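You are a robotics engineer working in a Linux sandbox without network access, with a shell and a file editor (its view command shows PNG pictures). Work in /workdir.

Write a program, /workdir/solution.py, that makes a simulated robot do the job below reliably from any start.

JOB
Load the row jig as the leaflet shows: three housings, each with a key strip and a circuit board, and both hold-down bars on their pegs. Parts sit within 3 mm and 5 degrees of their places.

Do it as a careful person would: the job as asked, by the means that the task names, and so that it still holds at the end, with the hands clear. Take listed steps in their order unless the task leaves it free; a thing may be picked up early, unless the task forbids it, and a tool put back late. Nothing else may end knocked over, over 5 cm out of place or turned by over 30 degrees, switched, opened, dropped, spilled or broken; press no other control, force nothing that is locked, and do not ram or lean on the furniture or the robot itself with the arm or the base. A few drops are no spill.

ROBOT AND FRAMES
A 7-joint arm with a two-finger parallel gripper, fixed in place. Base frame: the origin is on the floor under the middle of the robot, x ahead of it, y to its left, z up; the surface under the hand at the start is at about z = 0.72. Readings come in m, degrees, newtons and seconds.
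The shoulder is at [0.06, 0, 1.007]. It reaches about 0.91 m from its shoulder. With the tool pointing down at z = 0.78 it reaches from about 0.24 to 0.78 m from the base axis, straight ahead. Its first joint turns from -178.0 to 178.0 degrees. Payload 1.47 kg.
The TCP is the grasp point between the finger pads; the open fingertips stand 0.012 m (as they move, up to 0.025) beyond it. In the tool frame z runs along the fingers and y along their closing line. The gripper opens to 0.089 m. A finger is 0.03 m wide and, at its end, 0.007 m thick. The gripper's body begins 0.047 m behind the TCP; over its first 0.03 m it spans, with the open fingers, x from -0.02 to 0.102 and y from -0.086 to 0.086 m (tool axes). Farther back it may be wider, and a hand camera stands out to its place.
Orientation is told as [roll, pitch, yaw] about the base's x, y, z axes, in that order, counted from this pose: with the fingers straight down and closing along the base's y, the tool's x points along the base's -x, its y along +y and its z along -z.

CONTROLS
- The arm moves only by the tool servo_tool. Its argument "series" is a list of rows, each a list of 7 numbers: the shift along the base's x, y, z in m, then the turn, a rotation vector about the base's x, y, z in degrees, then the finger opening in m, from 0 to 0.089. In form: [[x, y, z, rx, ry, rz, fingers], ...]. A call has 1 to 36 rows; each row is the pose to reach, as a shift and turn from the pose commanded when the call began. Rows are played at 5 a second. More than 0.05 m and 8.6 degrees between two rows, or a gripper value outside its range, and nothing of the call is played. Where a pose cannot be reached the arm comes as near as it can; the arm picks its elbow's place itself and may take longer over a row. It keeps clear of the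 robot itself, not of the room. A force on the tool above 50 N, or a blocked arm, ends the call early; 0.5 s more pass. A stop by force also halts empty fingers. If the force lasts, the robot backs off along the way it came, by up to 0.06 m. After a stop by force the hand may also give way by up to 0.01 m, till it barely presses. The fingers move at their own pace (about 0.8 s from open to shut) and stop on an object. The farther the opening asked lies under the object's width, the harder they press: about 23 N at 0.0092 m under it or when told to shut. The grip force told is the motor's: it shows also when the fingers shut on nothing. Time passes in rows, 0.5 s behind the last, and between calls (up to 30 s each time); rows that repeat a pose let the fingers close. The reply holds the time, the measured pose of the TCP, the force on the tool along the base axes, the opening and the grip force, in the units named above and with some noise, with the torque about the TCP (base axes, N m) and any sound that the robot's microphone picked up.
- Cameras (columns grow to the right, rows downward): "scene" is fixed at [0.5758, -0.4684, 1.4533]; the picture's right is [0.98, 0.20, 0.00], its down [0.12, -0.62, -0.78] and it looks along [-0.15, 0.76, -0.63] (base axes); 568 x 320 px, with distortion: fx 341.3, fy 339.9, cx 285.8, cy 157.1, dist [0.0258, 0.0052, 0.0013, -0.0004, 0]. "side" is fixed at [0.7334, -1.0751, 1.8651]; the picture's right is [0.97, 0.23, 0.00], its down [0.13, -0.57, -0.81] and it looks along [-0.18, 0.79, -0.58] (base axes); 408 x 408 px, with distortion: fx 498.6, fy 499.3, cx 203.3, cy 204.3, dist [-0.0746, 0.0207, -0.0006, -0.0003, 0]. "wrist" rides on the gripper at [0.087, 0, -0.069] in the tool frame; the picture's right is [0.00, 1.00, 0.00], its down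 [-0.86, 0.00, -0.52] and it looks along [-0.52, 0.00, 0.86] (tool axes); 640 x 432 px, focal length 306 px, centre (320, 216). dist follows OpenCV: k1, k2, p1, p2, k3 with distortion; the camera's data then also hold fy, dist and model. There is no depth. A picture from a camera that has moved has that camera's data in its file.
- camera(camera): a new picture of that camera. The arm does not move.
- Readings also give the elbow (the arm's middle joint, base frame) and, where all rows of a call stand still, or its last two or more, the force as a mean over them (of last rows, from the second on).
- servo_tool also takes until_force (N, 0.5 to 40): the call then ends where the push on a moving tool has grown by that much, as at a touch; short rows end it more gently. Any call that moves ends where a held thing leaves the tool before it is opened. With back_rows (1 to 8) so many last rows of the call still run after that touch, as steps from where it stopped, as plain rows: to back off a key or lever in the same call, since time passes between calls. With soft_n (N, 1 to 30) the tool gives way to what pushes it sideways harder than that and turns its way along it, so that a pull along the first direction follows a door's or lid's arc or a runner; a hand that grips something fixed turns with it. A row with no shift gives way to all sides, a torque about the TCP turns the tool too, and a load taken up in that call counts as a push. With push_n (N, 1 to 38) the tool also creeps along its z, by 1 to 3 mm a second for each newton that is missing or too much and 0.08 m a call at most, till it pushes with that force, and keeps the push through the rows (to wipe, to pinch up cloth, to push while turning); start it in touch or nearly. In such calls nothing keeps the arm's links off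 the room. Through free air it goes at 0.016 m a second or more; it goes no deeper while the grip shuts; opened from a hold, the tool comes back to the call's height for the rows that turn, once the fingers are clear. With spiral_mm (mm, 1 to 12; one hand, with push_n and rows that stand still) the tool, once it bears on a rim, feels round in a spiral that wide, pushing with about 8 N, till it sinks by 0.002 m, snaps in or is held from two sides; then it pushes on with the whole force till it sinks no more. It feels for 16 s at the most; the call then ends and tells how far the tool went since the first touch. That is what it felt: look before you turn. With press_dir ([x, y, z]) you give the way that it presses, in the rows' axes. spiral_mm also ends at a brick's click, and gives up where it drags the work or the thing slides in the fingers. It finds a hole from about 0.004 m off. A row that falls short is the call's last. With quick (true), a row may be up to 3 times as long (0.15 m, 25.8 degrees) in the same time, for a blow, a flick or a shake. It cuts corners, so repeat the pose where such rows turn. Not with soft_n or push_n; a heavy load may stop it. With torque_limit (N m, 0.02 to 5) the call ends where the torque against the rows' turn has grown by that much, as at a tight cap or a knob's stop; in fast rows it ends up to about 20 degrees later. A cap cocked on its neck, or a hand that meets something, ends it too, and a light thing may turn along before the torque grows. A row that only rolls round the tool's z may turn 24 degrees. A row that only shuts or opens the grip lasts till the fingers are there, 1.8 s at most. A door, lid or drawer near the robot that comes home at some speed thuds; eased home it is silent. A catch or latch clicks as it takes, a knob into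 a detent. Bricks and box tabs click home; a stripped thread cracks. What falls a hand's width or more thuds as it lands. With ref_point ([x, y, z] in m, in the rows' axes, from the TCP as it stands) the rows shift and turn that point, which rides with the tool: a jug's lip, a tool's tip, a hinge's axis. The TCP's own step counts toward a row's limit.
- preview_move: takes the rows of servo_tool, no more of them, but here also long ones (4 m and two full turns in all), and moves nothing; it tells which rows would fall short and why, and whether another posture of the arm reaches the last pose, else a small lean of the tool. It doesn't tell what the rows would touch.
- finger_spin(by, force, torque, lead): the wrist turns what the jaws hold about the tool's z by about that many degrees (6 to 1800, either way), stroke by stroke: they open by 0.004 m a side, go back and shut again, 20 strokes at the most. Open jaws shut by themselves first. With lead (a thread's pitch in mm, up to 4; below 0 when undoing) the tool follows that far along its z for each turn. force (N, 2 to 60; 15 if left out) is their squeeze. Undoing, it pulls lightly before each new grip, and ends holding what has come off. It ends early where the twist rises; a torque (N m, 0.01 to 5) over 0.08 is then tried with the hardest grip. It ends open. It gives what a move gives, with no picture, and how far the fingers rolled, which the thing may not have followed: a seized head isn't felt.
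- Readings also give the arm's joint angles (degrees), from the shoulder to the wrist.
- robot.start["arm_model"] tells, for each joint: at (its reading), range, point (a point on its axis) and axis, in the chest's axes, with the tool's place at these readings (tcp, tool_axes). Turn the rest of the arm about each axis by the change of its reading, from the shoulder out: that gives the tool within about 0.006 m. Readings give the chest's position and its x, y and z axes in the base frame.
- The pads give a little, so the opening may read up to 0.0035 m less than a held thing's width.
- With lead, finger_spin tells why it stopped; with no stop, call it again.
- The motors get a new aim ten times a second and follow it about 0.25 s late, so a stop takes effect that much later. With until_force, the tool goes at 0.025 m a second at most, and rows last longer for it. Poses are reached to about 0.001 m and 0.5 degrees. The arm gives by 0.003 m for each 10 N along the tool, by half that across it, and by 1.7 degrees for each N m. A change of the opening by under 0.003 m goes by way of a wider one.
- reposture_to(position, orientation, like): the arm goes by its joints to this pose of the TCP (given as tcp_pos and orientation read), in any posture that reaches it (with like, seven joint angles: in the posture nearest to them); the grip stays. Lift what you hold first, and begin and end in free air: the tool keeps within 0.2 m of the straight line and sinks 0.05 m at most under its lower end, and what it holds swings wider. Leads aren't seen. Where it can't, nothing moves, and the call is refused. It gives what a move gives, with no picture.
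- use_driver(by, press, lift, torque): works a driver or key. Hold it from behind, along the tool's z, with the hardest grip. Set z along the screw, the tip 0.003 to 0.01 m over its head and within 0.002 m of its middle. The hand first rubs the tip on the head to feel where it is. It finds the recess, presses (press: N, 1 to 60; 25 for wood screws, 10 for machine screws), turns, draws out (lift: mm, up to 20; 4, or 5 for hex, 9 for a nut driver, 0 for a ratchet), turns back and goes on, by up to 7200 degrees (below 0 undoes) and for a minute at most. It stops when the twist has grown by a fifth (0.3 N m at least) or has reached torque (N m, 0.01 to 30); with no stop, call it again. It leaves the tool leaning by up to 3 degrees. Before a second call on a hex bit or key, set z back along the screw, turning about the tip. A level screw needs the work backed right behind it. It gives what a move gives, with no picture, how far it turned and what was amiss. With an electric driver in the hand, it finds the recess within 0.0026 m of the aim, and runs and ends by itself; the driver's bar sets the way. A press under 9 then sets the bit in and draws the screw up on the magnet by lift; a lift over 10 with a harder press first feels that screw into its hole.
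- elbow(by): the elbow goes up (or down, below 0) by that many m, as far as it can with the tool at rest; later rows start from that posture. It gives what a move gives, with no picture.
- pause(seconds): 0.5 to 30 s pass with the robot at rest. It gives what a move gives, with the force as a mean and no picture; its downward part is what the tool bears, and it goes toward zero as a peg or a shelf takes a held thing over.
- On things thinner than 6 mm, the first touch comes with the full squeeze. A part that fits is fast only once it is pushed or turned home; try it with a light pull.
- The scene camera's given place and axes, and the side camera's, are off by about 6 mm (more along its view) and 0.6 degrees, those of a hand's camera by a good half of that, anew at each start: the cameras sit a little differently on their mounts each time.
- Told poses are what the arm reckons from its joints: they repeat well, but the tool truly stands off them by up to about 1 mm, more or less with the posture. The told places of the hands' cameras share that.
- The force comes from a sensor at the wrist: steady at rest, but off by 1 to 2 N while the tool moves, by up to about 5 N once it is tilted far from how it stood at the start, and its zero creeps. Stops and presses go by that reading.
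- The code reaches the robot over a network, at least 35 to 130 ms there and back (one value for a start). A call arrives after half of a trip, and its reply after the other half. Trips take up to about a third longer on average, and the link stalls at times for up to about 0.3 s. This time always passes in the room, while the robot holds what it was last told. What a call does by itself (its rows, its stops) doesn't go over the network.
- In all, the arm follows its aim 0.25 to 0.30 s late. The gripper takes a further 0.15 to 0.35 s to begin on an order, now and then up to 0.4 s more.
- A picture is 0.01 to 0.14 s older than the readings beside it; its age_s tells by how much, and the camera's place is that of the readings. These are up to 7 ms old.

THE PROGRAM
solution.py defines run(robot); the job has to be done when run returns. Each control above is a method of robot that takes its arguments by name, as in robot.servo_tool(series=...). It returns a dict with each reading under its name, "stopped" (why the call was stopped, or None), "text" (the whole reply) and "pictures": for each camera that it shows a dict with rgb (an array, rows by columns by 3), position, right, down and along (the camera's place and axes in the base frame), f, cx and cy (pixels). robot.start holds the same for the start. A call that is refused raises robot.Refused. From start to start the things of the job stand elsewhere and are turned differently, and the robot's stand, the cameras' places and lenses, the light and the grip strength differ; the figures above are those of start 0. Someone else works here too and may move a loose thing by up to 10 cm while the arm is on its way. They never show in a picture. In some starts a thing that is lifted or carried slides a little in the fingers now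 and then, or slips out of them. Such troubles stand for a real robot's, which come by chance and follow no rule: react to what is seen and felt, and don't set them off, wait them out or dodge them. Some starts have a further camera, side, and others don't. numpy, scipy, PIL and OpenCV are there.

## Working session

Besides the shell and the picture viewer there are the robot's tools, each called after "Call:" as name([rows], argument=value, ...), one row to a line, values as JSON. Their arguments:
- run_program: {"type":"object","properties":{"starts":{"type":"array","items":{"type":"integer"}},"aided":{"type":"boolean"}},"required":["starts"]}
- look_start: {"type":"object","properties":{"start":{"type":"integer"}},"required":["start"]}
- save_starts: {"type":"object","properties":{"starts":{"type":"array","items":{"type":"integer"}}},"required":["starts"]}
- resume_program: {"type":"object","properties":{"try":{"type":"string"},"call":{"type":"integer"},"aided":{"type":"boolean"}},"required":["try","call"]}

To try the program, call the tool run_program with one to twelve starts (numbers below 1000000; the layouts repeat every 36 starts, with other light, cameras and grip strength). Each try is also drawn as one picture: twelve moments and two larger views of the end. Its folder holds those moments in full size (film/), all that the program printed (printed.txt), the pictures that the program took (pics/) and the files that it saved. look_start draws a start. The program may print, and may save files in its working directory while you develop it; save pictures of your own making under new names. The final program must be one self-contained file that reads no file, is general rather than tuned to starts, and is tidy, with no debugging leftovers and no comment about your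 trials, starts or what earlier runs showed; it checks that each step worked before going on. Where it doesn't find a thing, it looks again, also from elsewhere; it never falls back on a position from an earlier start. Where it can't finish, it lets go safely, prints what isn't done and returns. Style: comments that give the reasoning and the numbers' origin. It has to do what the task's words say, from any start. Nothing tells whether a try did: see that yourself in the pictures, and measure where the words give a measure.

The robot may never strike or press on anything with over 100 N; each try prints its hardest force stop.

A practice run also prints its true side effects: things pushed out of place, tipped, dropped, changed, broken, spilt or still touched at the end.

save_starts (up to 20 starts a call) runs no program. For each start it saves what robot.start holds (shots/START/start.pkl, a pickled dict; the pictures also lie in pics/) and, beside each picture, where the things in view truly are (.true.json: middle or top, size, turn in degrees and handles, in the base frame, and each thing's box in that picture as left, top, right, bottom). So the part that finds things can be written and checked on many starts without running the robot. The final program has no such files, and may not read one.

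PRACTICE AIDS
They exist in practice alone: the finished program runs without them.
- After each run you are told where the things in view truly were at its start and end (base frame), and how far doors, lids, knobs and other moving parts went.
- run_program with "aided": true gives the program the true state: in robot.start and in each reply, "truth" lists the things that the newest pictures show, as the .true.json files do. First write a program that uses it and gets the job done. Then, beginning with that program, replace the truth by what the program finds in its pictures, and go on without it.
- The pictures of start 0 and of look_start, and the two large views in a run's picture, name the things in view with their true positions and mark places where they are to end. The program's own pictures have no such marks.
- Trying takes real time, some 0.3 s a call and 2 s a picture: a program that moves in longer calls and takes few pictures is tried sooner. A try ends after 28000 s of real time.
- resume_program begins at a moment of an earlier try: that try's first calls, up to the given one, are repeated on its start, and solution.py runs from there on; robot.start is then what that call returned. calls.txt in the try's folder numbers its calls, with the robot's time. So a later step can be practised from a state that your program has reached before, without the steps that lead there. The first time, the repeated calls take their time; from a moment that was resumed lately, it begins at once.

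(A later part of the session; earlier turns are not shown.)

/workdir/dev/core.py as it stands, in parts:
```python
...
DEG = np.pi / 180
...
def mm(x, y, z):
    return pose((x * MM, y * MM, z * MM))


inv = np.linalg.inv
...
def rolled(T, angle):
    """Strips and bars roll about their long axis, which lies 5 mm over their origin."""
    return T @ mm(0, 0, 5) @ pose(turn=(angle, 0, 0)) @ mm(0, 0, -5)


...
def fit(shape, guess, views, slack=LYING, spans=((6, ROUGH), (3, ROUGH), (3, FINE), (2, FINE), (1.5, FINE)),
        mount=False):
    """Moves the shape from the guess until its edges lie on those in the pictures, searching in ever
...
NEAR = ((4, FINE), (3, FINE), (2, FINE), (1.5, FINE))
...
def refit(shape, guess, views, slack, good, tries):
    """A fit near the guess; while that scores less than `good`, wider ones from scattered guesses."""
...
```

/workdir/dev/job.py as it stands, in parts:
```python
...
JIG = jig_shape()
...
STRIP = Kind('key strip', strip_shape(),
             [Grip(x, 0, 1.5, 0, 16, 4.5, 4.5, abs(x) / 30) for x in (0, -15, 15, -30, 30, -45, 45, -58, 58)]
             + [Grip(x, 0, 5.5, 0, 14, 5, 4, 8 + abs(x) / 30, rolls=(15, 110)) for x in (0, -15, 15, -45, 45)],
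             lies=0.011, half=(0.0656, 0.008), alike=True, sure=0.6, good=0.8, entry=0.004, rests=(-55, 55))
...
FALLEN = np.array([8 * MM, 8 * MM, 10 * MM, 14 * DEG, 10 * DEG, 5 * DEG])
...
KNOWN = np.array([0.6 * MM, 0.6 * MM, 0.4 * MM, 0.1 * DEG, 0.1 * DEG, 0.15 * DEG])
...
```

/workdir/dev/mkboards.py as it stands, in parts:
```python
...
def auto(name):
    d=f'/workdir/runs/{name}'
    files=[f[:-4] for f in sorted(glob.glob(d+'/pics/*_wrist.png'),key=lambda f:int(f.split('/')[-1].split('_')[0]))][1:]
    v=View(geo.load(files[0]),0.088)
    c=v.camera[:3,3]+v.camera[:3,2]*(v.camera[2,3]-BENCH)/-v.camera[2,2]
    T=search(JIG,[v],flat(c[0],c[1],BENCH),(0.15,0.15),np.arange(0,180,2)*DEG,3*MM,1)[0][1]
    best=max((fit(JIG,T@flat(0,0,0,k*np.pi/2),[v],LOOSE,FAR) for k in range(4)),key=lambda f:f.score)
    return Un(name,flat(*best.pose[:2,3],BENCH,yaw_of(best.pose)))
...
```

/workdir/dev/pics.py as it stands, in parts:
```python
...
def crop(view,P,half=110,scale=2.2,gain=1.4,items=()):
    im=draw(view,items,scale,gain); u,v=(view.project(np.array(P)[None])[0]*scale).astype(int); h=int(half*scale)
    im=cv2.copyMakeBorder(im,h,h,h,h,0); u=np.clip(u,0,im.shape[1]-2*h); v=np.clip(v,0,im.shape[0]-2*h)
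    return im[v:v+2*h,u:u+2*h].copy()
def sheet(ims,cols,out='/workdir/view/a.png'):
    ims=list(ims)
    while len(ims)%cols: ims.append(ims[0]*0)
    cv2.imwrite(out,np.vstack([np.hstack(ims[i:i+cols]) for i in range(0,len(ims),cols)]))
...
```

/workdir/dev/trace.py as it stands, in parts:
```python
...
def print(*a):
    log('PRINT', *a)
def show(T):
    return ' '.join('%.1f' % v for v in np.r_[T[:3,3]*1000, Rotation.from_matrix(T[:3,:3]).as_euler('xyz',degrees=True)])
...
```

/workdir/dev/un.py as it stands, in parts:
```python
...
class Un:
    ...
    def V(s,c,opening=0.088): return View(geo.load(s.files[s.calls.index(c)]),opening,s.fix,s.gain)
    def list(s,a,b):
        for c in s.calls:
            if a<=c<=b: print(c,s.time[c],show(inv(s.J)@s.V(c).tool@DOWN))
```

View /workdir/runs/062_start528/film.png

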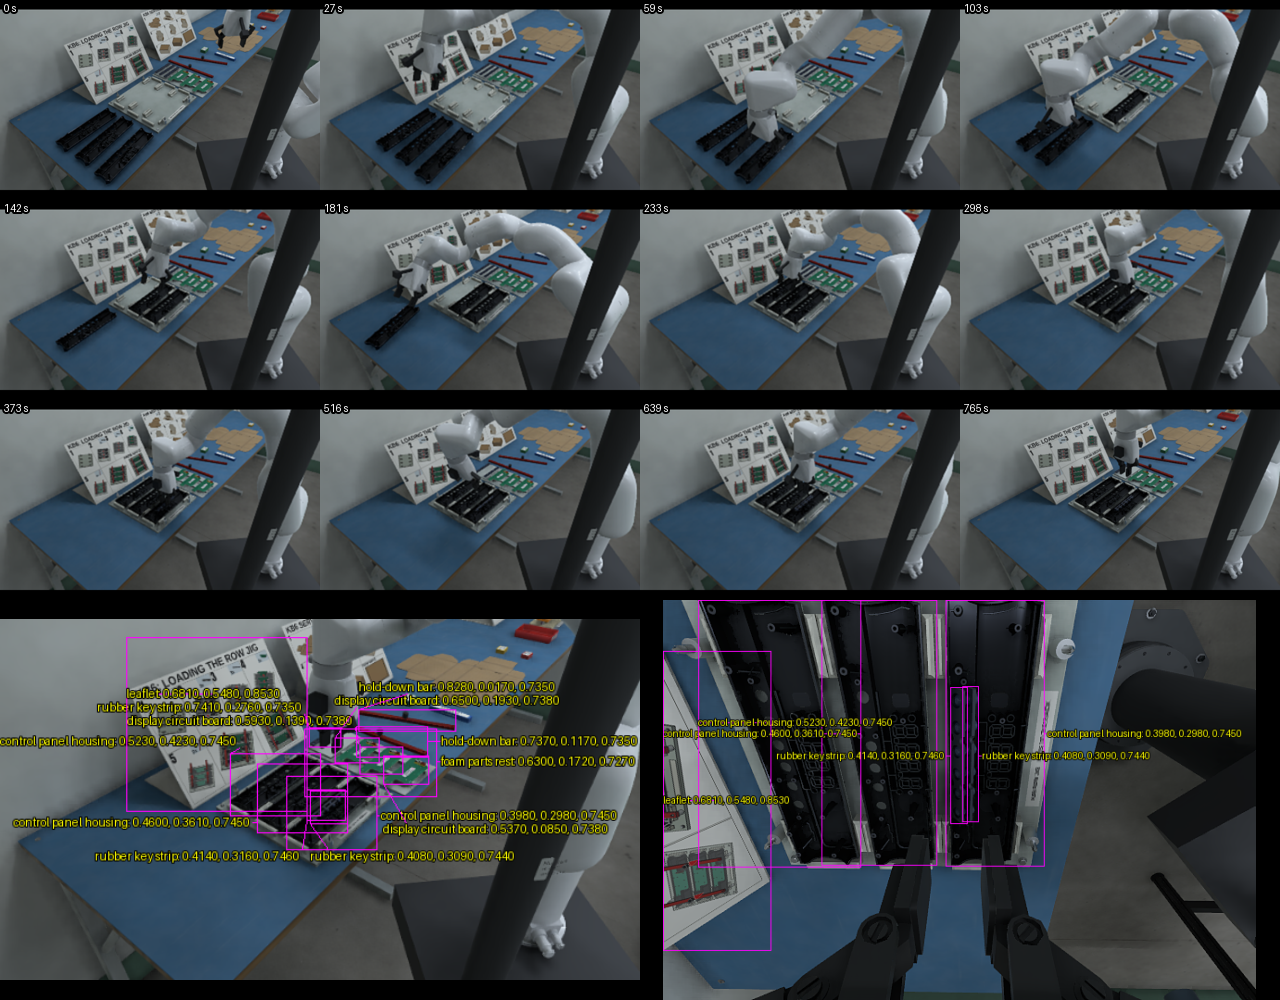

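```bash
cd /workdir; ls runs/062_start528; ls runs/062_start528/pics | head -5; ls runs/062_start528/pics | wc -l; cat dev/sheet.py; cat dev/pics.py; cat dev/un.py; head -5 runs/062_start528/calls.txt; cat dev/trace.py
```

```text
calls.txt
film
film.png
pics
printed.txt
solution.py
000_scene.json
000_scene.png
000_side.json
000_side.png
000_wrist.json
344
import sys,glob,cv2,numpy as np
run,a,b,out=sys.argv[1],float(sys.argv[2]),float(sys.argv[3]),sys.argv[4]
cols=int(sys.argv[5]) if len(sys.argv)>5 else 5
d=f'/workdir/runs/{run}'
L=[l.split() for l in open(d+'/calls.txt')]
cams=[(int(l[0]),float(l[1])) for l in L if l[-1]=='camera']
files=sorted(glob.glob(d+'/pics/*_wrist.png'),key=lambda f:int(f.split('/')[-1].split('_')[0]))[1:]
ims=[]
w=1600//cols; h=w*432//640
for (c,t),f in zip(cams,files):
    if a<=t<=b:
        im=cv2.resize(cv2.imread(f),(w,h),interpolation=cv2.INTER_AREA)
        cv2.putText(im,f'{c} {t:.0f}s',(4,16),0,0.55,(0,255,255),2); ims.append(im)
while len(ims)%cols: ims.append(np.zeros_like(ims[0]))
cv2.imwrite(out,np.vstack([np.hstack(ims[i:i+cols]) for i in range(0,len(ims),cols)]))
print(len(ims))
# helpers: the views of a traced run
import glob,pickle,sys
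sys.path.insert(0,'/workdir/dev')
exec(open('/workdir/dev/core.py').read()+open('/workdir/dev/arm.py').read()+open('/workdir/dev/job.py').read())
import geo
np.set_printoptions(suppress=True,linewidth=200)
def show(T): return np.r_[T[:3,3]*1000, Rotation.from_matrix(T[:3,:3]).as_euler('xyz',degrees=True)].round(1)
class Run:
    def __init__(s,name):
        s.d=glob.glob(f'/workdir/runs/{name}')[0]; s.t=pickle.load(open(s.d+'/trace.pkl','rb'))
        s.files=[f[:-4] for f in sorted(glob.glob(s.d+'/pics/*_wrist.png'),key=lambda f:int(f.split('/')[-1].split('_')[0]))]
        s.files=s.files[len(s.files)-len(s.t['pics']):]
        s.calls=[p['call'] for p in s.t['pics']]; e=s.t['end']; s.J,s.fix,s.gain=e['jig'],e['fix'],e['gain']
    def index(s,call): return max(i for i,c in enumerate(s.calls) if c<=call)
    def view(s,i): return View(geo.load(s.files[i]),s.t['pics'][i]['opening'],s.fix,s.gain)
    def views(s,call,n=1): i=s.index(call); return [s.view(k) for k in range(i-n+1,i+1)]
def draw(view, items, scale=2, gain=1.0):
    im=np.clip(view.rgb*gain,0,255).astype(np.uint8)[...,::-1]
    im=cv2.resize(im,None,fx=scale,fy=scale,interpolation=cv2.INTER_CUBIC)
    for shape,T in items:
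        pts,normal,found,clear,_=match_edges(shape,T,view,1.5,FINE)
        for p,n,f,c in zip(view.project(apply(T,pts)),normal,found,clear):
            ok=c>0.3 and np.linalg.norm(p-f)<1
            q=(p+0.5)*scale-0.5; t=np.array([-n[1],n[0]])*2.5
            cv2.line(im,tuple(np.int32((q-t)*16)),tuple(np.int32((q+t)*16)),(0,255,255) if ok else (255,0,255),1,cv2.LINE_AA,4)
    return im
def crop(view,P,half=110,scale=2.2,gain=1.4,items=()):
    im=draw(view,items,scale,gain); u,v=(view.project(np.array(P)[None])[0]*scale).astype(int); h=int(half*scale)
    im=cv2.copyMakeBorder(im,h,h,h,h,0); u=np.clip(u,0,im.shape[1]-2*h); v=np.clip(v,0,im.shape[0]-2*h)
    return im[v:v+2*h,u:u+2*h].copy()
def sheet(ims,cols,out='/workdir/view/a.png'):
    ims=list(ims)
    while len(ims)%cols: ims.append(ims[0]*0)
    cv2.imwrite(out,np.vstack([np.hstack(ims[i:i+cols]) for i in range(0,len(ims),cols)]))
if __name__=='__main__':
    # pics.py run:call[:u,v] ...
    ims=[]
    for a in sys.argv[1:]:
        a=a.split(':'); r=Run(a[0]); v=r.views(int(a[1]))[0]
        im=crop(v,apply(r.J,np.array([*map(float,a[2].split(',')),20])*MM)) if len(a)>2 else draw(v,[],0.8,1.25)
        cv2.putText(im,':'.join(a[:2]),(5,15),0,0.5,(0,255,255),1); ims.append(im)
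    sheet(ims,min(3,len(ims)))
def near(run,calls,u,v,n=2,half=75,scale=2.6,gain=1.4,z=20):
    r=Run(run); P=apply(r.J,np.array([u,v,z])*MM); out=[]
    c=[(np.linalg.norm(r.view(i).camera[:3,3]-P),i) for i,k in enumerate(r.calls) if calls[0]<=k<=calls[1] and r.view(i).shows(P[None],40)[0]]
    for d,i in sorted(c)[:n]:
        im=crop(r.view(i),P,half=half,scale=scale,gain=gain); cv2.putText(im,f'{run}:{r.calls[i]}',(5,15),0,0.5,(0,255,255),1); out.append(im)
    return out
# helpers for a run without trace
from pics import *
class Un:
    def __init__(s,name,J):
        s.d=f'/workdir/runs/{name}'
        L=[l.split() for l in open(s.d+'/calls.txt')]
        s.calls=[int(l[0]) for l in L if l[-1]=='camera']; s.time={int(l[0]):float(l[1]) for l in L}
        s.files=[f[:-4] for f in sorted(glob.glob(s.d+'/pics/*_wrist.png'),key=lambda f:int(f.split('/')[-1].split('_')[0]))][1:]
        s.fix,s.gain=np.eye(4),np.ones(3)
        views=[s.V(c) for c in s.calls[:5]]
        b=fit(JIG,J,views,LYING,((12,ROUGH),)+FAR,mount=True); s.J=b.pose; s.fix=inv(views[0].told)@views[0].camera
        plate = apply(s.J, np.array(list(product(range(-50, 51, 10), range(-50, 101, 10), [10]))) * MM)
        s.gain = 170 / np.median(sample(views[0].rgb, views[0].project(plate)[None])[0], 0)
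    def V(s,c,opening=0.088): return View(geo.load(s.files[s.calls.index(c)]),opening,s.fix,s.gain)
    def list(s,a,b):
        for c in s.calls:
            if a<=c<=b: print(c,s.time[c],show(inv(s.J)@s.V(c).tool@DOWN))
1 1.6 s elbow
2 6.4 s servo_tool
3 6.5 s camera
4 10.3 s servo_tool
5 10.3 s camera


# ======== dev tracing ========
import builtins, pickle, time as _time
_calls = [0]
_job = [None]
def log(*a):
    with open('log.txt', 'a') as f: f.write('[%d] ' % _calls[0] + ' '.join(map(str, a)) + '\n')
def print(*a):
    log('PRINT', *a)
def show(T):
    return ' '.join('%.1f' % v for v in np.r_[T[:3,3]*1000, Rotation.from_matrix(T[:3,:3]).as_euler('xyz',degrees=True)])
def loc(T):
    j = _job[0].jig
    return '(' + show(T if j is None else inv(j) @ T) + ')'
def wrapm(cls, name, before=None, after=None):
    f = getattr(cls, name)
    def g(self, *a, **k):
        t = _time.process_time()
        if before: before(self, *a, **k)
        r = f(self, *a, **k)
        if after: after(self, r, _time.process_time() - t, *a, **k)
        return r
    setattr(cls, name, g)
_last = [None]
def _note(self, r, t, reply):
    _last[0] = reply
    if reply['stopped']: log('    STOP', reply['stopped'][:70], 'F', reply['contact_force'], 'g', reply['opening'], 'J', reply['joint angles'])
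wrapm(Arm, 'note', after=_note)
class _R:
    def __init__(self, r): self._r = r; self.start = r.start; self.Refused = r.Refused
    def __getattr__(self, n):
        f = getattr(self._r, n)
        def g(**k):
            _calls[0] += 1
            r = f(**k)
            if n == 'elbow': log('    elbow J3', _last[0]['joint angles'][2], '->', r['joint angles'][2], r['stopped'])
            if n == 'camera':
                _pics.append(dict(call=_calls[0], opening=_job[0].arm.opening, truth=r.get('truth')))
            return r
        return g
_pics = []
def _state(self):
    return dict(jig=self.jig, fix=self.arm.fix, gain=self.arm.gain, parts=[(p.kind.name, p.pose, p.seat, p.doubt) for p in self.parts],
                homes=[(k.name, T) for k, T in self.homes], held=self.held, width=self.width, call=_calls[0], npic=len(_pics))
_states = []
wrapm(Arm, 'swing', before=lambda s, T: log('    swing', 'J', s.joints.tolist()))
wrapm(Job, 'find_jig', after=lambda s, r, t: log('jig', r, r and show(s.jig), 'fix', show(s.arm.fix), s.arm.gain.round(2), 'cpu %.1f' % t))
def _scan0(s, kind, views, centre, half, heights, count):
    _states.append(dict(_state(s), what='scan', kind=kind.name, n=len(views), centre=centre, half=half, heights=heights))
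def _scan(s, r, t, kind, views, centre, *a):
    log('  scan', kind.name, 'cpu %.1f' % t, [loc(p.pose) for p in s.parts if p.kind is kind and not p.seat])
wrapm(Job, 'scan', _scan0, _scan)
_refit = refit
_verbose = [False]
def refit(shape, guess, views, slack, good, tries):
    f = _refit(shape, guess, views, slack, good, tries)
    _sc.append(([k.name.split()[-1] for k in KINDS if k.shape is shape][0:1] or ['?'], f))
    if _verbose[0]: log('      fit %.2f seen %.2f' % (f.score, f.seen), loc(f.pose), 'd', show(inv(guess) @ f.pose))
    return f
def _on(*a, **k): _verbose[0] = True
def _off(*a, **k): _verbose[0] = False
for _n in ('recheck', 'pick'): wrapm(Job, _n, _on)
wrapm(Job, 'scan', _off)
wrapm(Job, 'recheck', before=lambda s, p: log('  recheck', p.kind.name, loc(p.pose)))
wrapm(Job, 'inspect', before=_off)
_sc=[]
def _insp(s, r, t, *a):
    log('  inspect', ' '.join('%s%s:%.2f/%.1f' % (k[0][0:2], show(inv(s.jig) @ f.pose).split()[1], f.score, f.seen) for k, f in _sc), 'LOST' * any(p.seat is None and p in s._seated for p in s.parts))
wrapm(Job, 'inspect', lambda s, *a: (_sc.clear(), setattr(s, '_seated', [p for p in s.parts if p.seat])), _insp)
wrapm(Job, 'sweep', before=lambda s, k, repeat: log('sweep', repeat > 0))
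def _fill0(s, seat, near):
    log('FILL', seat.name, 't', _last[0]['time_s']); _states.append(dict(_state(s), what='fill', seat=seat.name))
wrapm(Job, 'fill', _fill0, lambda s, r, t, seat, near: s.part_in(seat.name) and log('DONE', seat.name, show(inv(s.place_of(seat)) @ s.part_in(seat.name).pose)))
def _pick0(s, p, place): _states.append(dict(_state(s), what='pick'))
wrapm(Job, 'pick', _pick0)
wrapm(Job, 'choose_grip', after=lambda s, r, t, p, place: log('  grip', loc(p.pose), tuple(r[0])[:3], 'L' * (r[0].yaw > 0), r[0].rolls or '', show(r[1] @ DOWN), 'short %.1f' % (r[2] * 1000), 'stretch %.3f' % stretch(p.pose @ r[1])))
def _watch0(s, p): _verbose[0] = False; s._h = s.held
def _watch(s, r, t, p): log('    watch', bool(r), loc(p.pose), 'slide', show(inv(s._h) @ s.held), 'g', s.arm.opening, 'J3,7', s.arm.joints[[2, 6]].tolist())
wrapm(Job, 'watch', _watch0, _watch)
wrapm(Job, 'put', after=lambda s, r, t, p, seat: log('  put', r, show(inv(s.place_of(seat)) @ p.pose)))
wrapm(Job, 'lay_aside', before=lambda s, p: log('  LAY ASIDE'))
wrapm(Job, 'turn_back', before=lambda s, p: log('  TURN from', '%.0f to %.0f' % (roll_of(p.pose) / DEG, least_roll(inv(s.held)) / DEG), 'g', s.width), after=lambda s, r, t, p: log('    turned', loc(p.pose), s.arm.joints.tolist()))
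wrapm(Job, 'rub_home', before=lambda s, p, seat: (_on(), log('  RUB', show(inv(s.place_of(seat)) @ p.pose))))
_run = run
def run(robot):
    init = Job.__init__
    def i(self, r): init(self, r); _job[0] = self
    Job.__init__ = i
    try:
        _run(_R(robot))
    finally:
        log('end t', _last[0]['time_s'], 'cpu %.0f' % _time.process_time())
        builtins.print([l for l in open('log.txt') if 'PRINT' in l][-1:])
        pickle.dump(dict(states=_states, pics=_pics, end=_state(_job[0])), open('trace.pkl', 'wb'))
wrapm(Job, 'draw_nearer', before=lambda s, p: log('  DRAW', loc(p.pose)), after=lambda s, r, t, p: log('    drawn, tool', loc(s.arm.tool @ DOWN), 'stretch %.3f' % stretch(s.arm.tool), 'cpu %.1f' % t))
```

```bash
cd /workdir/dev; python3 sheet.py 062_start528 255 460 /workdir/view/a.png 6; grep camera ../runs/062_start528/calls.txt | awk '$2>255' | awk '{printf "%s:%s ", $1,$2}'; sed -n 1,40p mkboards.py
```

```text
48
146:261.6 150:283.8 152:285.8 154:287.9 156:290.9 158:293.0 160:295.1 162:297.9 167:305.1 169:307.1 171:309.2 173:312.4 175:314.5 177:316.5 179:319.5 184:326.7 186:328.8 188:330.9 190:334.0 192:336.1 194:338.3 196:345.0 201:352.5 203:354.6 205:356.7 207:360.0 209:362.1 211:364.1 213:370.6 220:381.2 222:383.3 224:385.4 226:388.6 228:390.7 230:392.8 232:396.5 237:404.2 239:424.2 241:425.8 249:434.6 255:442.3 257:444.4 259:446.5 261:453.9 266:461.3 268:463.1 270:464.8 272:466.1 274:467.4 276:468.6 278:469.8 280:471.1 289:503.9 292:507.4 294:509.4 296:511.6 298:513.7 300:515.8 302:519.5 307:527.2 309:545.9 311:547.5 319:556.3 325:563.5 327:565.6 329:567.6 331:575.2 338:586.1 340:588.2 342:590.2 344:595.3 346:597.4 348:599.5 350:606.2 355:613.5 357:615.6 359:617.7 361:623.1 363:625.2 365:627.3 367:633.6 372:640.9 374:643.0 376:645.0 378:649.6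 380:651.6 382:653.7 384:656.6 388:662.9 390:664.9 392:667.0 394:671.8 396:673.8 398:675.9 400:682.3 404:688.4 406:690.5 408:692.6 410:699.1 412:701.1 414:703.2 416:705.9 421:712.9 423:715.1 425:717.1 427:721.6 429:723.8 431:725.9 433:732.2 438:739.5 440:741.5 442:743.6 444:748.3 446:750.4 448:752.5 450:758.8 from un import *
import os
from multiprocessing import Pool
cv2.setNumThreads(1)
def auto(name):
    d=f'/workdir/runs/{name}'
    files=[f[:-4] for f in sorted(glob.glob(d+'/pics/*_wrist.png'),key=lambda f:int(f.split('/')[-1].split('_')[0]))][1:]
    v=View(geo.load(files[0]),0.088)
    c=v.camera[:3,3]+v.camera[:3,2]*(v.camera[2,3]-BENCH)/-v.camera[2,2]
    T=search(JIG,[v],flat(c[0],c[1],BENCH),(0.15,0.15),np.arange(0,180,2)*DEG,3*MM,1)[0][1]
    best=max((fit(JIG,T@flat(0,0,0,k*np.pi/2),[v],LOOSE,FAR) for k in range(4)),key=lambda f:f.score)
    return Un(name,flat(*best.pose[:2,3],BENCH,yaw_of(best.pose)))
def work(name):
    try: u=auto(name)
    except Exception as e: return name,None
    cs=u.calls; out=[]
    tools={c:u.V(c).tool for c in cs}
    i=12
    while i<len(cs)-2:
        if all(tools[c][2,3]>0.84 for c in cs[i:i+3]):
            vs=[u.V(c) for c in cs[i:i+3]]
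            seen=fit(JIG,u.J,vs,2*KNOWN,NEAR)
            cor=u.J@inv(seen.pose) if seen.score>0.6 else np.eye(4)
            for v in vs: v.camera=cor@v.camera
            for y in (-88,0,88):
                T=u.J@mm(0,y+1.4,26.2)
                if not has_colour(BOARD.shape,T,vs): continue
                b=max((fit(BOARD.shape,T@mm(dx,dy,0),vs,LOOSE,NEAR) for dx,dy in ((0,0),(-1,1.5),(0,-1.5))),key=lambda f:f.score)
                if b.score>0.65 and b.seen>2.2: out.append(dict(files=[u.files[cs.index(c)] for c in cs[i:i+3]],cor=cor,row=y,pose=b.pose,score=b.score,call=cs[i]))
            i+=3
        else: i+=1
    return name,dict(J=u.J,fix=u.fix,gain=u.gain,boards=out)
if __name__=='__main__':
    names=[n for n in sorted(os.listdir('/workdir/runs')) if n[:3] in ('051','052','053','056','058')]
    with Pool(os.cpu_count()) as p: res=dict(p.map(work,names,1))
    pickle.dump(res,open('boards.pkl','wb'))
    print({k:v and len(v['boards']) for k,v in res.items()})
```

View /workdir/view/a.png

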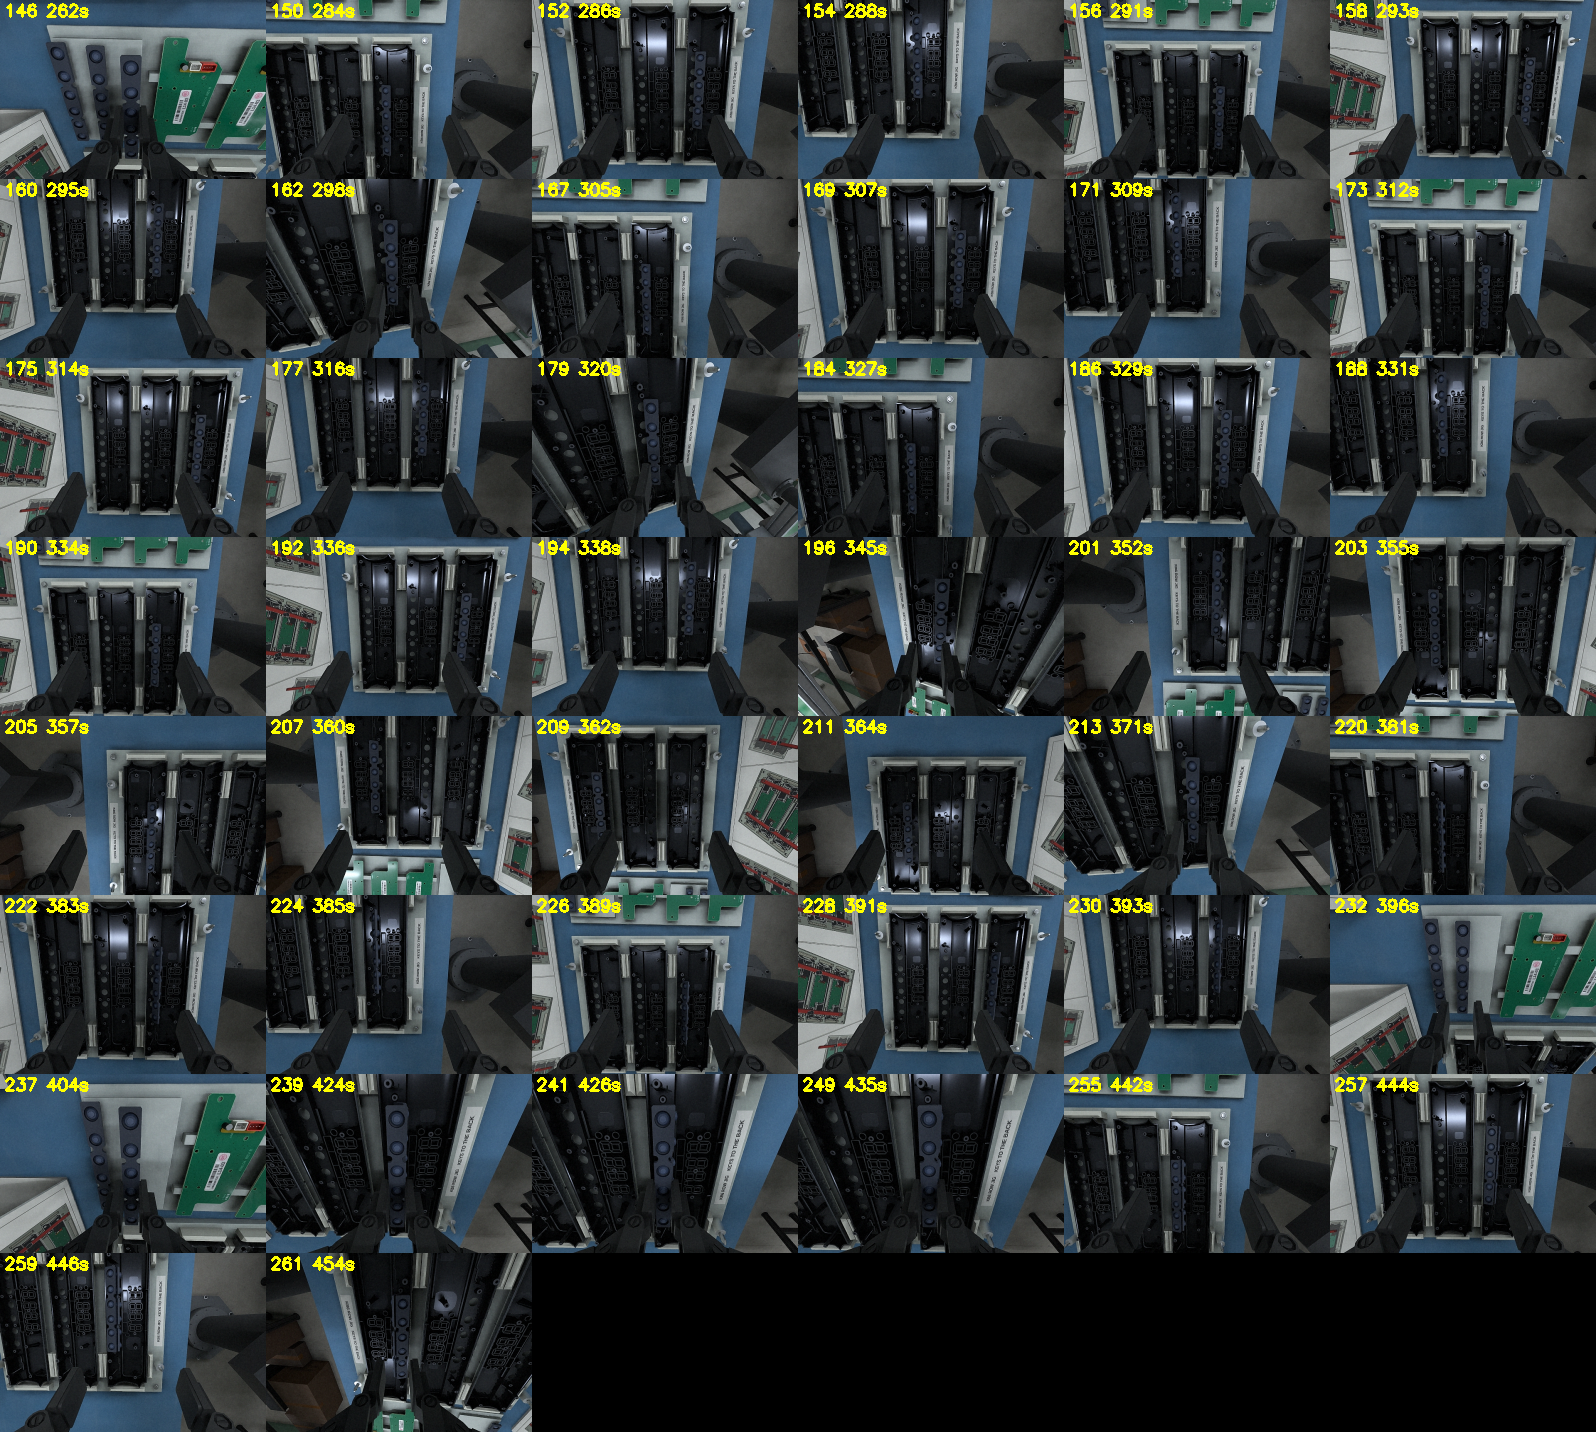

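```bash
cd /workdir/dev; cat > a528.py <<'EOF'
from mkboards import *
u=auto('062_start528')
J=u.J
print(show(J))
place=J@mm(0,-88+21.2,13.7)
ims=[]
for cs in ((150,152,154),(167,169,171),(184,186,188),(201,203,205),(220,222,224)):
    vs=[u.V(c) for c in cs]
    seen=fit(JIG,J,vs,2*KNOWN,NEAR)
    for v in vs: v.camera=J@inv(seen.pose)@v.camera
    best=None
    for roll in (0,-55,55,-90,90):
      for dy in (0,-8,-14):
        f=refit(STRIP.shape,rolled(place@mm(0,dy,7),roll*DEG),vs,FALLEN,0.9,6)
        if best is None or f.score>best.score: best=f
    print(cs,round(best.score,2),round(best.seen,2),show(inv(place)@best.pose))
    for v in vs: ims.append(crop(v,place[:3,3],half=120,scale=2.0,gain=1.7))
sheet([ims[i] for i in (0,1,2,12,13,14)],3)
u.list(146,232)
EOF
python3 a528.py
```

```text
[459.8 361.  719.9  -0.    0.1 -45. ]
(150, 152, 154) 0.93 3.0 [ -0.1 -11.6   7.1 -21.6  -0.1   0. ]
(167, 169, 171) 0.93 3.0 [  0.1 -11.6   7.2 -21.   -0.2  -0. ]
(184, 186, 188) 0.94 3.0 [  0.2 -11.4   7.2 -20.6  -0.2  -0. ]
(201, 203, 205) 0.96 3.0 [  0.3 -11.3   6.8 -20.1  -0.1  -0. ]
(220, 222, 224) 0.9 1.05 [  2.4   3.3  26.1 138.8   0.1   0.1]
146 261.6 [253.   71.5  59.2  -0.8   0.3 179.6]
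150 283.8 [ 36.4 -96.8 136.6   0.1  21.1 179.9]
152 285.8 [-17.8 -18.1 135.4   0.1  21.1 179.9]
154 287.9 [-72.8 -97.3 136.2  -0.2  21.1 179.9]
156 290.9 [ 42.7 -30.5 166.   -0.1  21.1 179.9]
158 293.0 [ -12.4   49.8  165.4    0.3   21.4 -180. ]
160 295.1 [-67.8 -30.  165.5   0.1  21.4 180. ]
162 297.9 [ -0.3 -68.9 101.2  12.    0.  180. ]
167 305.1 [  37.1 -107.1  135.8    0.1   20.8  180. ]
169 307.1 [-18.1 -27.8 135.9  -0.1  21.2 179.8]
171 309.2 [ -73.  -107.9  136.7   -0.    21.2  179.8]
173 312.4 [ 42.6 -30.7 165.2   0.2  21.2 179.9]
175 314.5 [-12.6  49.6 165.    0.1  21.2 180. ]
177 316.5 [-66.8 -30.3 166.1   0.2  21.2 179.9]
179 319.5 [ -0.2 -63.3  99.6  21.    0.1 179.9]
184 326.7 [  37.4 -108.4  136.5    0.2   21.   179.9]
186 328.8 [ -17.9  -28.1  135.8    0.    21.4 -179.8]
188 330.9 [ -72.1 -108.2  136.     0.    21.   179.8]
190 334.0 [ 42.8 -30.3 164.9  -0.1  21.3 179.8]
192 336.1 [-12.9  49.5 166.    0.3  20.9 179.9]
194 338.3 [ -67.   -30.4  164.7   -0.3   21.3 -179.8]
196 345.0 [ -0.1 -64.  100.  -20.4  -0.3  -0.4]
201 352.5 [  72.9 -108.7  135.5    0.2   21.1   -0.3]
203 354.6 [ 16.9 -28.6 136.   -0.1  21.2  -0.1]
205 356.7 [ -36.7 -108.7  135.9   -0.1   21.2   -0.1]
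207 360.0 [ 67.7 -30.7 165.9  -0.1  21.2  -0.1]
209 362.1 [ 12.   49.9 165.5   0.1  20.8  -0.1]
211 364.1 [-42.4 -30.4 165.   -0.1  21.2  -0.3]
213 370.6 [   0.4  -73.6  101.3    4.9    0.1 -179.7]
220 381.2 [  37.2 -107.8  135.9    0.2   21.2 -179.8]
222 383.3 [ -17.6  -28.8  136.7    0.2   21.2 -179.8]
224 385.4 [ -71.9 -108.3  136.6   -0.    21.2  179.6]
226 388.6 [ 42.6 -29.8 165.3  -0.1  21.2 179.7]
228 390.7 [ -12.4   49.7  165.3   -0.    21.1 -179.9]
230 392.8 [-67.5 -30.7 165.3   0.2  21.5 179.8]
232 396.5 [240.6 104.4  93.7  -1.4   0.1 178.5]
```

View /workdir/view/a.png

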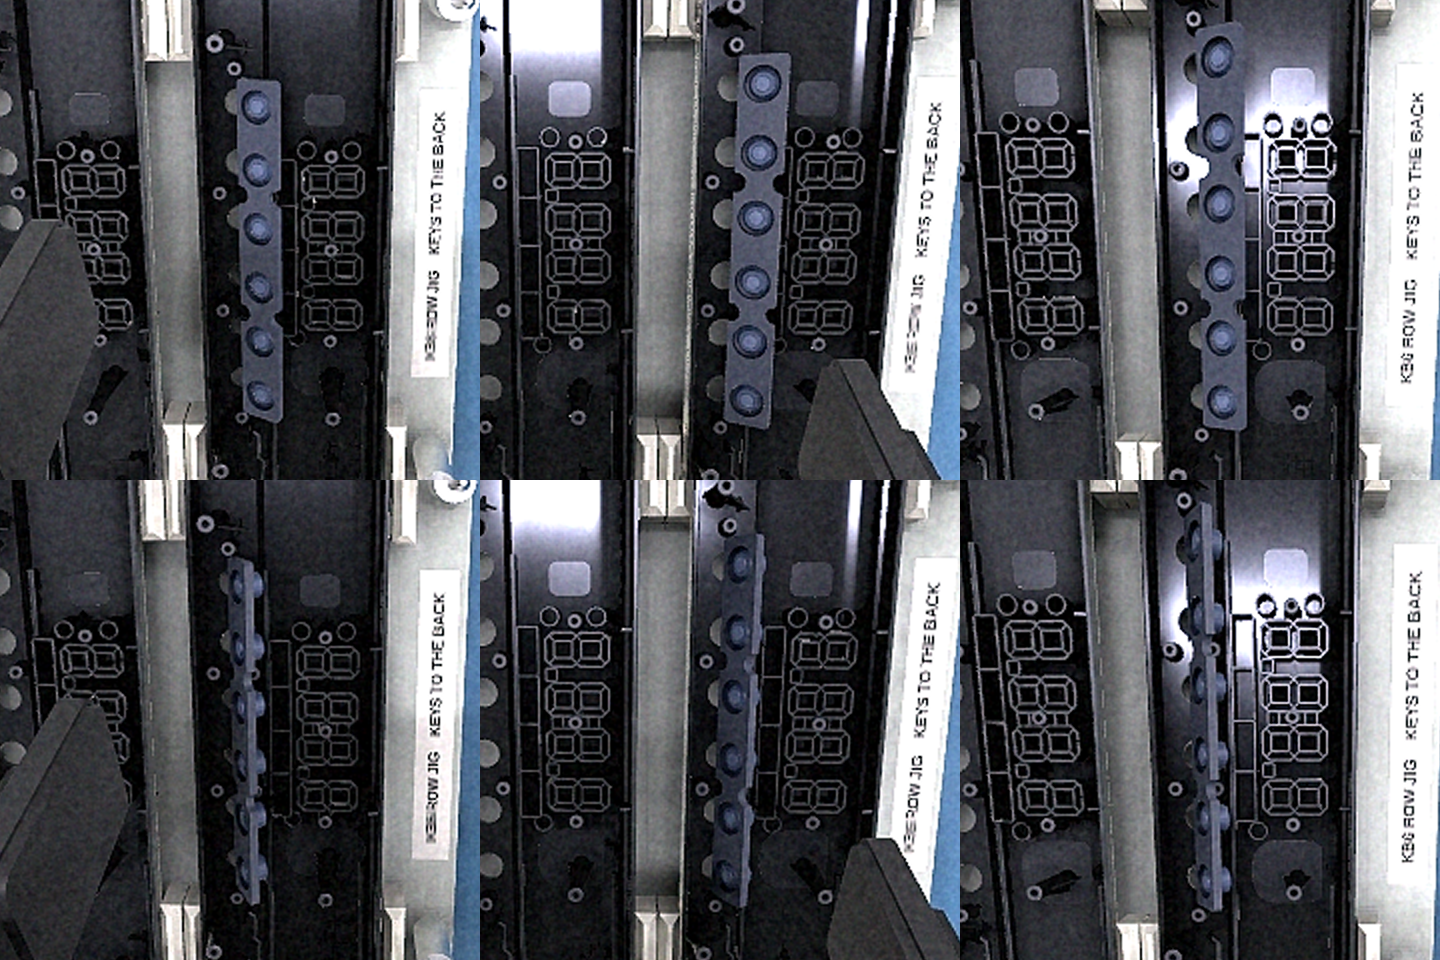

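```bash
cd /workdir/dev; cat inject.py; echo ------; cat cfg.py; echo ------; cat res400.py; echo -----; cat summ.sh; echo ----; cat ed.py; sed -n 144,150p ../runs/062_start528/calls.txt; sed -n 213,220p ../runs/062_start528/calls.txt
```

```text
# ======== dev fault injection: parts fall during a carry ========
_rng = np.random.default_rng()
_drop = [None]; _drops = {}
_carry = Job.carry
def _carry2(self, part, goal):
    name = self.next_seat().name
    n, p = DROPS.get(part.kind.name, (0, 0))
    if _drops.get(name, 0) < n and _rng.random() < p and apart(part.pose, goal)[0] > 0.03:
        _drops[name] = _drops.get(name, 0) + 1; _drop[0] = self.width
    try: _carry(self, part, goal)
    finally: _drop[0] = None
Job.carry = _carry2
def _servo(self, **k):
    _calls[0] += 1
    if _drop[0] is None: return self._r.servo_tool(**k)
    w, _drop[0] = _drop[0], None
    rows = [list(r) for r in k['series']]; at = int(_rng.integers(1, max(2, len(rows) - 2))); g = rows[0][6]
    rows = (rows + [rows[-1]] * 3)[:at + 3]
    rows = [r[:6] + [min(OPEN, w + 0.005) if i >= at else g] for i, r in enumerate(rows)]
    self._r.servo_tool(series=rows)
    r = self._r.servo_tool(series=[[0] * 6 + [g]])
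    r['stopped'] = f'INJECTED: left the tool in row {at} of {len(k["series"])}'
    return r
_R.servo_tool = _servo
_leaflet = leaflet
def leaflet(): return _leaflet()[:SEATS]
------
DROPS = {'housing': (1, 0.3), 'key strip': (1, 0.6), 'circuit board': (2, 0.8), 'hold-down bar': (2, 0.9)}; SEATS = 11
------

def _g(s, r, t): s.arm.gain = np.array([1.107, 1.083, 1.172])
wrapm(Job, 'find_jig', after=_g)
def _fp(s, r, t):
    s.homes = [(BOARD, flat(x, -0.32, BENCH + 0.017, -90 * DEG)) for x in (0.305, 0.383, 0.461)] + [(HOUSING, flat(x, 0.25, BENCH, -90 * DEG)) for x in (0.305, 0.417, 0.55)] \
        + [(STRIP, flat(x, -0.32, BENCH + 0.011, -90 * DEG)) for x in (0.518, 0.551, 0.585)] + [(k, T) for k, T in s.homes if k is BAR]
    s.parts = [p for p in s.parts if p.kind in (BOARD, BAR) and apart(p.pose, s.jig @ mm(0, -86, 26))[0] > 0.01]
    for seat in s.seats[:7]:
        p = Part(seat.kind, s.place_of(seat)); p.seat, p.passed = seat.name, True; s.parts.append(p)
    s.upset = UPSET
    log('RESUMED', [(p.kind.name, loc(p.pose)) for p in s.parts if not p.seat])
wrapm(Job, 'find_parts', after=_fp)
-----
#!/bin/sh
# summ.sh RUN: the eventful lines of each start
for d in /workdir/runs/$1_start*; do echo "== ${d##*/} $(tail -1 $d/log.txt)"; grep -E "LOST|INJ|RUB|PRINT|LAY|put False|sweep True|swing|watch False" $d/log.txt | cut -c1-${2:-110} | head -${3:-12}; done
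----
class F:
    def __init__(s,name): s.name='/workdir/dev/'+name; s.s=open(s.name).read()
    def rep(s,a,b,n=1):
        assert s.s.count(a)==n,(a,s.s.count(a)); s.s=s.s.replace(a,b)
    def between(s,a,b,new):
        i=s.s.index(a); j=s.s.index(b,i); s.s=s.s[:i]+new+s.s[j:]
    def save(s): open(s.name,'w').write(s.s)
144 260.0 s servo_tool
145 261.6 s servo_tool
146 261.6 s camera
147 280.7 s servo_tool
148 281.7 s servo_tool
149 283.7 s servo_tool
150 283.8 s camera
213 370.6 s camera
214 373.3 s servo_tool
215 375.0 s servo_tool
216 376.9 s servo_tool
217 378.2 s servo_tool
218 379.2 s servo_tool
219 381.2 s servo_tool
220 381.2 s camera
```

```bash
cd /workdir/runs; grep -h -A14 "PRINT.*key strip: it slipped" */log.txt | grep -E "PRINT.*slipped|RUB|grip \(|TURN" | awk '/slipped/{n=0; print ""; next} n<1{printf "%s", $0; n++}' | cut -c1-150 | grep . | tail -60; nproc
```

```text
[140]   grip (256.8 -41.6 18.1 2.0 -0.9 -1.1) (0, 0, 1.5, 0, 16) 0.0 0.0 26.5 0.0 -0.0 180.0 short 0.0 stretch 0.575
[163]   grip (261.0 47.6 16.9 0.9 -0.1 -1.9) (0, 0, 1.5, 0, 16) 0.0 0.0 26.5 0.0 -0.0 180.0 short 0.0 stretch 0.711
[134]   grip (215.2 -85.1 16.4 -33.5 -5.4 1.0) (58, 0, 1.5, 0, 16) 62.3 -2.1 29.3 5.1 10.0 0.9 short 1.4 stretch 0.753
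[153]   grip (217.7 -27.2 17.1 2.0 -0.0 -3.0) (0, 0, 1.5, 0, 16) 0.0 0.0 26.5 0.0 -0.0 180.0 short 0.0 stretch 0.570
[169]   grip (162.8 -87.4 24.5 0.7 6.2 -0.2) (0, 0, 1.5, 0, 16) 0.0 0.0 26.5 0.0 -0.0 -0.0 short 0.0 stretch 0.479
[189]   grip (149.9 -85.6 26.0 0.9 8.9 2.3) (0, 0, 1.5, 0, 16) 0.0 0.0 26.5 0.0 -0.0 180.0 short 0.5 stretch 0.483
[234]   grip (70.6 1.0 25.5 0.9 -3.6 -0.2) (0, 0, 1.5, 0, 16) 0.0 0.0 26.5 0.0 -0.0 -0.0 short 0.0 stretch 0.555
[249]   grip (3.9 2.4 22.2 1.0 -0.4 0.0) (0, 0, 1.5, 0, 16) 0.0 0.0 26.5 0.0 -0.0 180.0 short 0.0 stretch 0.556
[315]   grip (177.6 89.4 21.3 1.9 8.5 -0.1) (0, 0, 1.5, 0, 16) 0.0 0.0 26.5 0.0 -0.0 -0.0 short 0.0 stretch 0.737
[331]   grip (4.5 89.8 22.1 0.8 -0.3 -0.5) (0, 0, 1.5, 0, 16) 0.0 0.0 26.5 0.0 -0.0 -0.0 short 0.0 stretch 0.692
[136]   grip (15.3 -88.4 21.9 1.1 -0.2 0.2) (0, 0, 1.5, 0, 16) 0.0 0.0 26.5 0.0 -0.0 180.0 short 0.0 stretch 0.491
[174]   grip (262.0 146.6 11.4 2.5 -0.3 -1.1) (0, 0, 1.5, 0, 16) 0.0 0.0 26.5 0.0 -0.0 180.0 short 0.0 stretch 0.910
[189]   grip (261.7 16.6 18.1 1.5 -1.3 0.0) (0, 0, 1.5, 0, 16) 0.0 0.0 26.5 0.0 -0.0 180.0 short 0.0 stretch 0.729
[204]   grip (184.0 0.1 21.0 -0.5 3.7 -0.4) (0, 0, 1.5, 0, 16) 0.0 0.0 26.5 0.0 -0.0 180.0 short 0.0 stretch 0.688
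[219]   grip (75.9 -0.0 24.6 0.6 -2.7 0.3) (0, 0, 1.5, 0, 16) 0.0 0.0 26.5 0.0 -0.0 180.0 short 0.0 stretch 0.633
[269]   grip (21.9 88.1 22.0 0.6 -0.1 0.8) (0, 0, 1.5, 0, 16) 0.0 0.0 26.5 0.0 -0.0 180.0 short 0.0 stretch 0.766
[309]   grip (10.1 97.1 24.1 46.0 0.1 -0.1) (0, 0, 1.5, 0, 16) 0.0 0.0 26.5 0.0 -0.0 -0.0 short 2.4 stretch 0.553
[130]   grip (262.5 128.1 10.0 2.3 -0.0 -0.5) (0, 0, 1.5, 0, 16) 0.0 0.0 26.5 0.0 -0.0 180.0 short 0.0 stretch 0.717
[145]   grip (264.5 161.1 10.5 1.1 0.0 0.4) (0, 0, 1.5, 0, 16) 0.0 0.0 26.5 0.0 -0.0 180.0 short 0.0 stretch 0.773
[160]   grip (262.9 -32.8 20.3 3.7 -3.8 0.5) (0, 0, 1.5, 0, 16) 0.0 0.0 26.5 0.0 -0.0 180.0 short 0.0 stretch 0.479
[178]   RUB 0.6 2.5 3.0 16.7 -0.8 0.3
[225]   grip (101.3 0.7 25.5 0.9 -3.5 0.8) (-15, 0, 1.5, 0, 16) -15.0 0.0 26.5 0.0 -0.0 180.0 short 0.0 stretch 0.453
[240]   grip (80.2 1.6 24.9 0.6 -2.9 1.1) (0, 0, 1.5, 0, 16) 0.0 0.0 26.5 0.0 -0.0 -0.0 short 0.0 stretch 0.457
[308]   grip (16.6 1.0 21.7 0.9 -0.3 -0.3) (0, 0, 1.5, 0, 16) 0.0 0.0 26.5 0.0 -0.0 -0.0 short 0.0 stretch 0.452
[149]   grip (129.4 -86.1 27.7 0.7 3.4 -0.8) (0, 0, 1.5, 0, 16) 0.0 0.0 26.5 0.0 -0.0 180.0 short 1.2 stretch 0.386
[168]   grip (23.9 -86.2 21.8 0.6 -0.3 0.0) (0, 0, 1.5, 0, 16) 0.0 0.0 26.5 0.0 -0.0 180.0 short 0.0 stretch 0.321
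[189]   RUB 1.9 -1.4 4.7 0.5 -0.1 0.2
[228]   grip (262.7 49.6 17.9 3.7 -1.4 -0.6) (0, 0, 1.5, 0, 16) 0.0 0.0 26.5 0.0 -0.0 180.0 short 0.0 stretch 0.635
[246]   grip (260.7 1.7 15.1 1.3 -0.4 -0.5) (0, 0, 1.5, 0, 16) 0.0 0.0 26.5 0.0 -0.0 180.0 short 0.7 stretch 0.592
[264]   grip (214.0 1.5 14.0 -0.5 -6.1 -1.4) (0, 0, 1.5, 0, 16) 4.3 0.0 28.7 0.0 -10.0 180.0 short 0.0 stretch 0.578
[282]   grip (213.5 -0.2 14.3 -0.2 -6.3 -0.9) (0, 0, 1.5, 0, 16) 4.3 0.0 28.7 0.0 -10.0 180.0 short 0.0 stretch 0.573
[326]   grip (46.3 88.6 21.1 1.4 7.3 -0.0) (0, 0, 1.5, 0, 16) 0.0 0.0 26.5 0.0 -0.0 -0.0 short 0.0 stretch 0.597
[341]   grip (18.4 99.7 21.7 -36.2 1.7 -5.1) (0, 0, 1.5, 0, 16) -4.3 0.0 28.7 0.0 -10.0 -0.0 short 1.7 stretch 0.882
[146]   grip (102.2 0.8 23.6 0.9 -6.4 -1.0) (-45, 0, 1.5)   -45.0 0.0 26.5 0.0 -0.0 180.0 short 0.0 stretch 0.713
[194]   grip (240.0 89.6 11.1 1.0 -0.5 0.6) (0, 0, 1.5)   0.0 0.0 26.5 0.0 -0.0 -0.0 short 0.0 stretch 0.927
[191]   grip (264.6 115.5 10.8 0.3 0.3 -3.5) (0, 0, 1.5)   0.0 0.0 26.5 0.0 -0.0 180.0 short 0.0 stretch 0.884
[206]   grip (247.3 2.3 20.0 3.7 -4.7 -0.5) (0, 0, 1.5)   0.0 0.0 26.5 0.0 -0.0 180.0 short 0.0 stretch 0.677
[221]   grip (178.4 2.8 23.2 0.8 5.3 0.2) (0, 0, 1.5)   0.0 0.0 26.5 0.0 -0.0 180.0 short 0.0 stretch 0.684
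[259]   grip (164.7 89.8 22.3 3.8 10.1 0.8) (0, 0, 1.5)   0.0 0.0 26.5 0.0 -0.0 180.0 short 0.0 stretch 0.796
[151]   grip (291.0 28.1 20.0 -0.8 -4.8 -1.9) (0, 0, 1.5)   0.0 0.0 26.5 0.0 -0.0 180.0 short 0.0 stretch 0.771
[204]   grip (248.9 0.4 13.6 -2.6 -12.9 0.8) (30, 0, 1.5)   30.0 0.0 26.5 0.0 -0.0 -0.0 short 0.0 stretch 0.711
[261]   grip (266.6 89.7 11.3 4.6 -0.1 -1.2) (0, 0, 1.5)   0.0 0.0 26.5 0.0 -0.0 -0.0 short 0.0 stretch 0.818
[172]   grip (194.9 -87.3 16.8 0.8 10.8 2.3) (-15, 0, 1.5)   -15.0 0.0 26.5 0.0 -0.0 180.0 short 0.3 stretch 0.616
[220]   grip (256.2 95.5 11.5 3.2 0.0 -2.1) (0, 0, 1.5)   0.0 0.0 26.5 0.0 -0.0 180.0 short 0.0 stretch 0.876
[281]   grip (119.0 89.0 23.4 -2.4 -9.8 0.8) (45, 0, 1.5)   45.0 0.0 26.5 0.0 -0.0 -0.0 short 0.0 stretch 0.869
[138]   grip (93.0 -85.8 26.4 1.3 -4.3 -0.3) (-15, 0, 1.5)   -15.0 0.0 26.5 0.0 -0.0 180.0 short 0.0 stretch 0.528
[246]   grip (112.2 2.0 26.2 1.3 -12.6 0.1) (15, 0, 1.5)   15.0 0.0 26.5 0.0 -0.0 -0.0 short 0.0 stretch 0.662
[300]   grip (151.4 90.6 24.8 2.3 12.5 0.5) (15, 0, 1.5)   15.0 0.0 26.5 0.0 -0.0 -0.0 short 0.0 stretch 0.876
[174]   grip (40.9 -0.2 21.1 0.9 7.4 -1.0) (0, 0, 1.5)   0.0 0.0 26.5 0.0 -0.0 180.0 short 0.0 stretch 0.631
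[214]   grip (262.6 110.8 10.6 1.1 -0.2 0.0) (0, 0, 1.5)   0.0 0.0 26.5 0.0 -0.0 -0.0 short 0.0 stretch 0.869
[167]   grip (260.5 148.7 10.9 2.3 -0.2 6.0) (0, 0, 1.5)   0.0 0.0 26.5 0.0 -0.0 -0.0 short 0.0 stretch 0.715
[116]   grip (256.8 -69.7 17.1 2.2 -0.3 0.3) (0, 0, 1.5)   0.0 0.0 26.5 0.0 -0.0 180.0 short 0.0 stretch 0.675
[147]   grip (255.7 87.2 11.6 1.8 -0.6 -1.4) (0, 0, 1.5)   0.0 0.0 26.5 0.0 -0.0 180.0 short 0.0 stretch 0.874
[234]   grip (250.9 96.5 10.7 3.0 -0.2 0.9) (0, 0, 1.5)   0.0 0.0 26.5 0.0 -0.0 180.0 short 0.0 stretch 0.901
[176]   grip (258.6 96.2 11.5 2.4 -0.3 -0.7) (0, 0, 1.5)   0.0 0.0 26.5 0.0 -0.0 180.0 short 0.0 stretch 0.767
2
```

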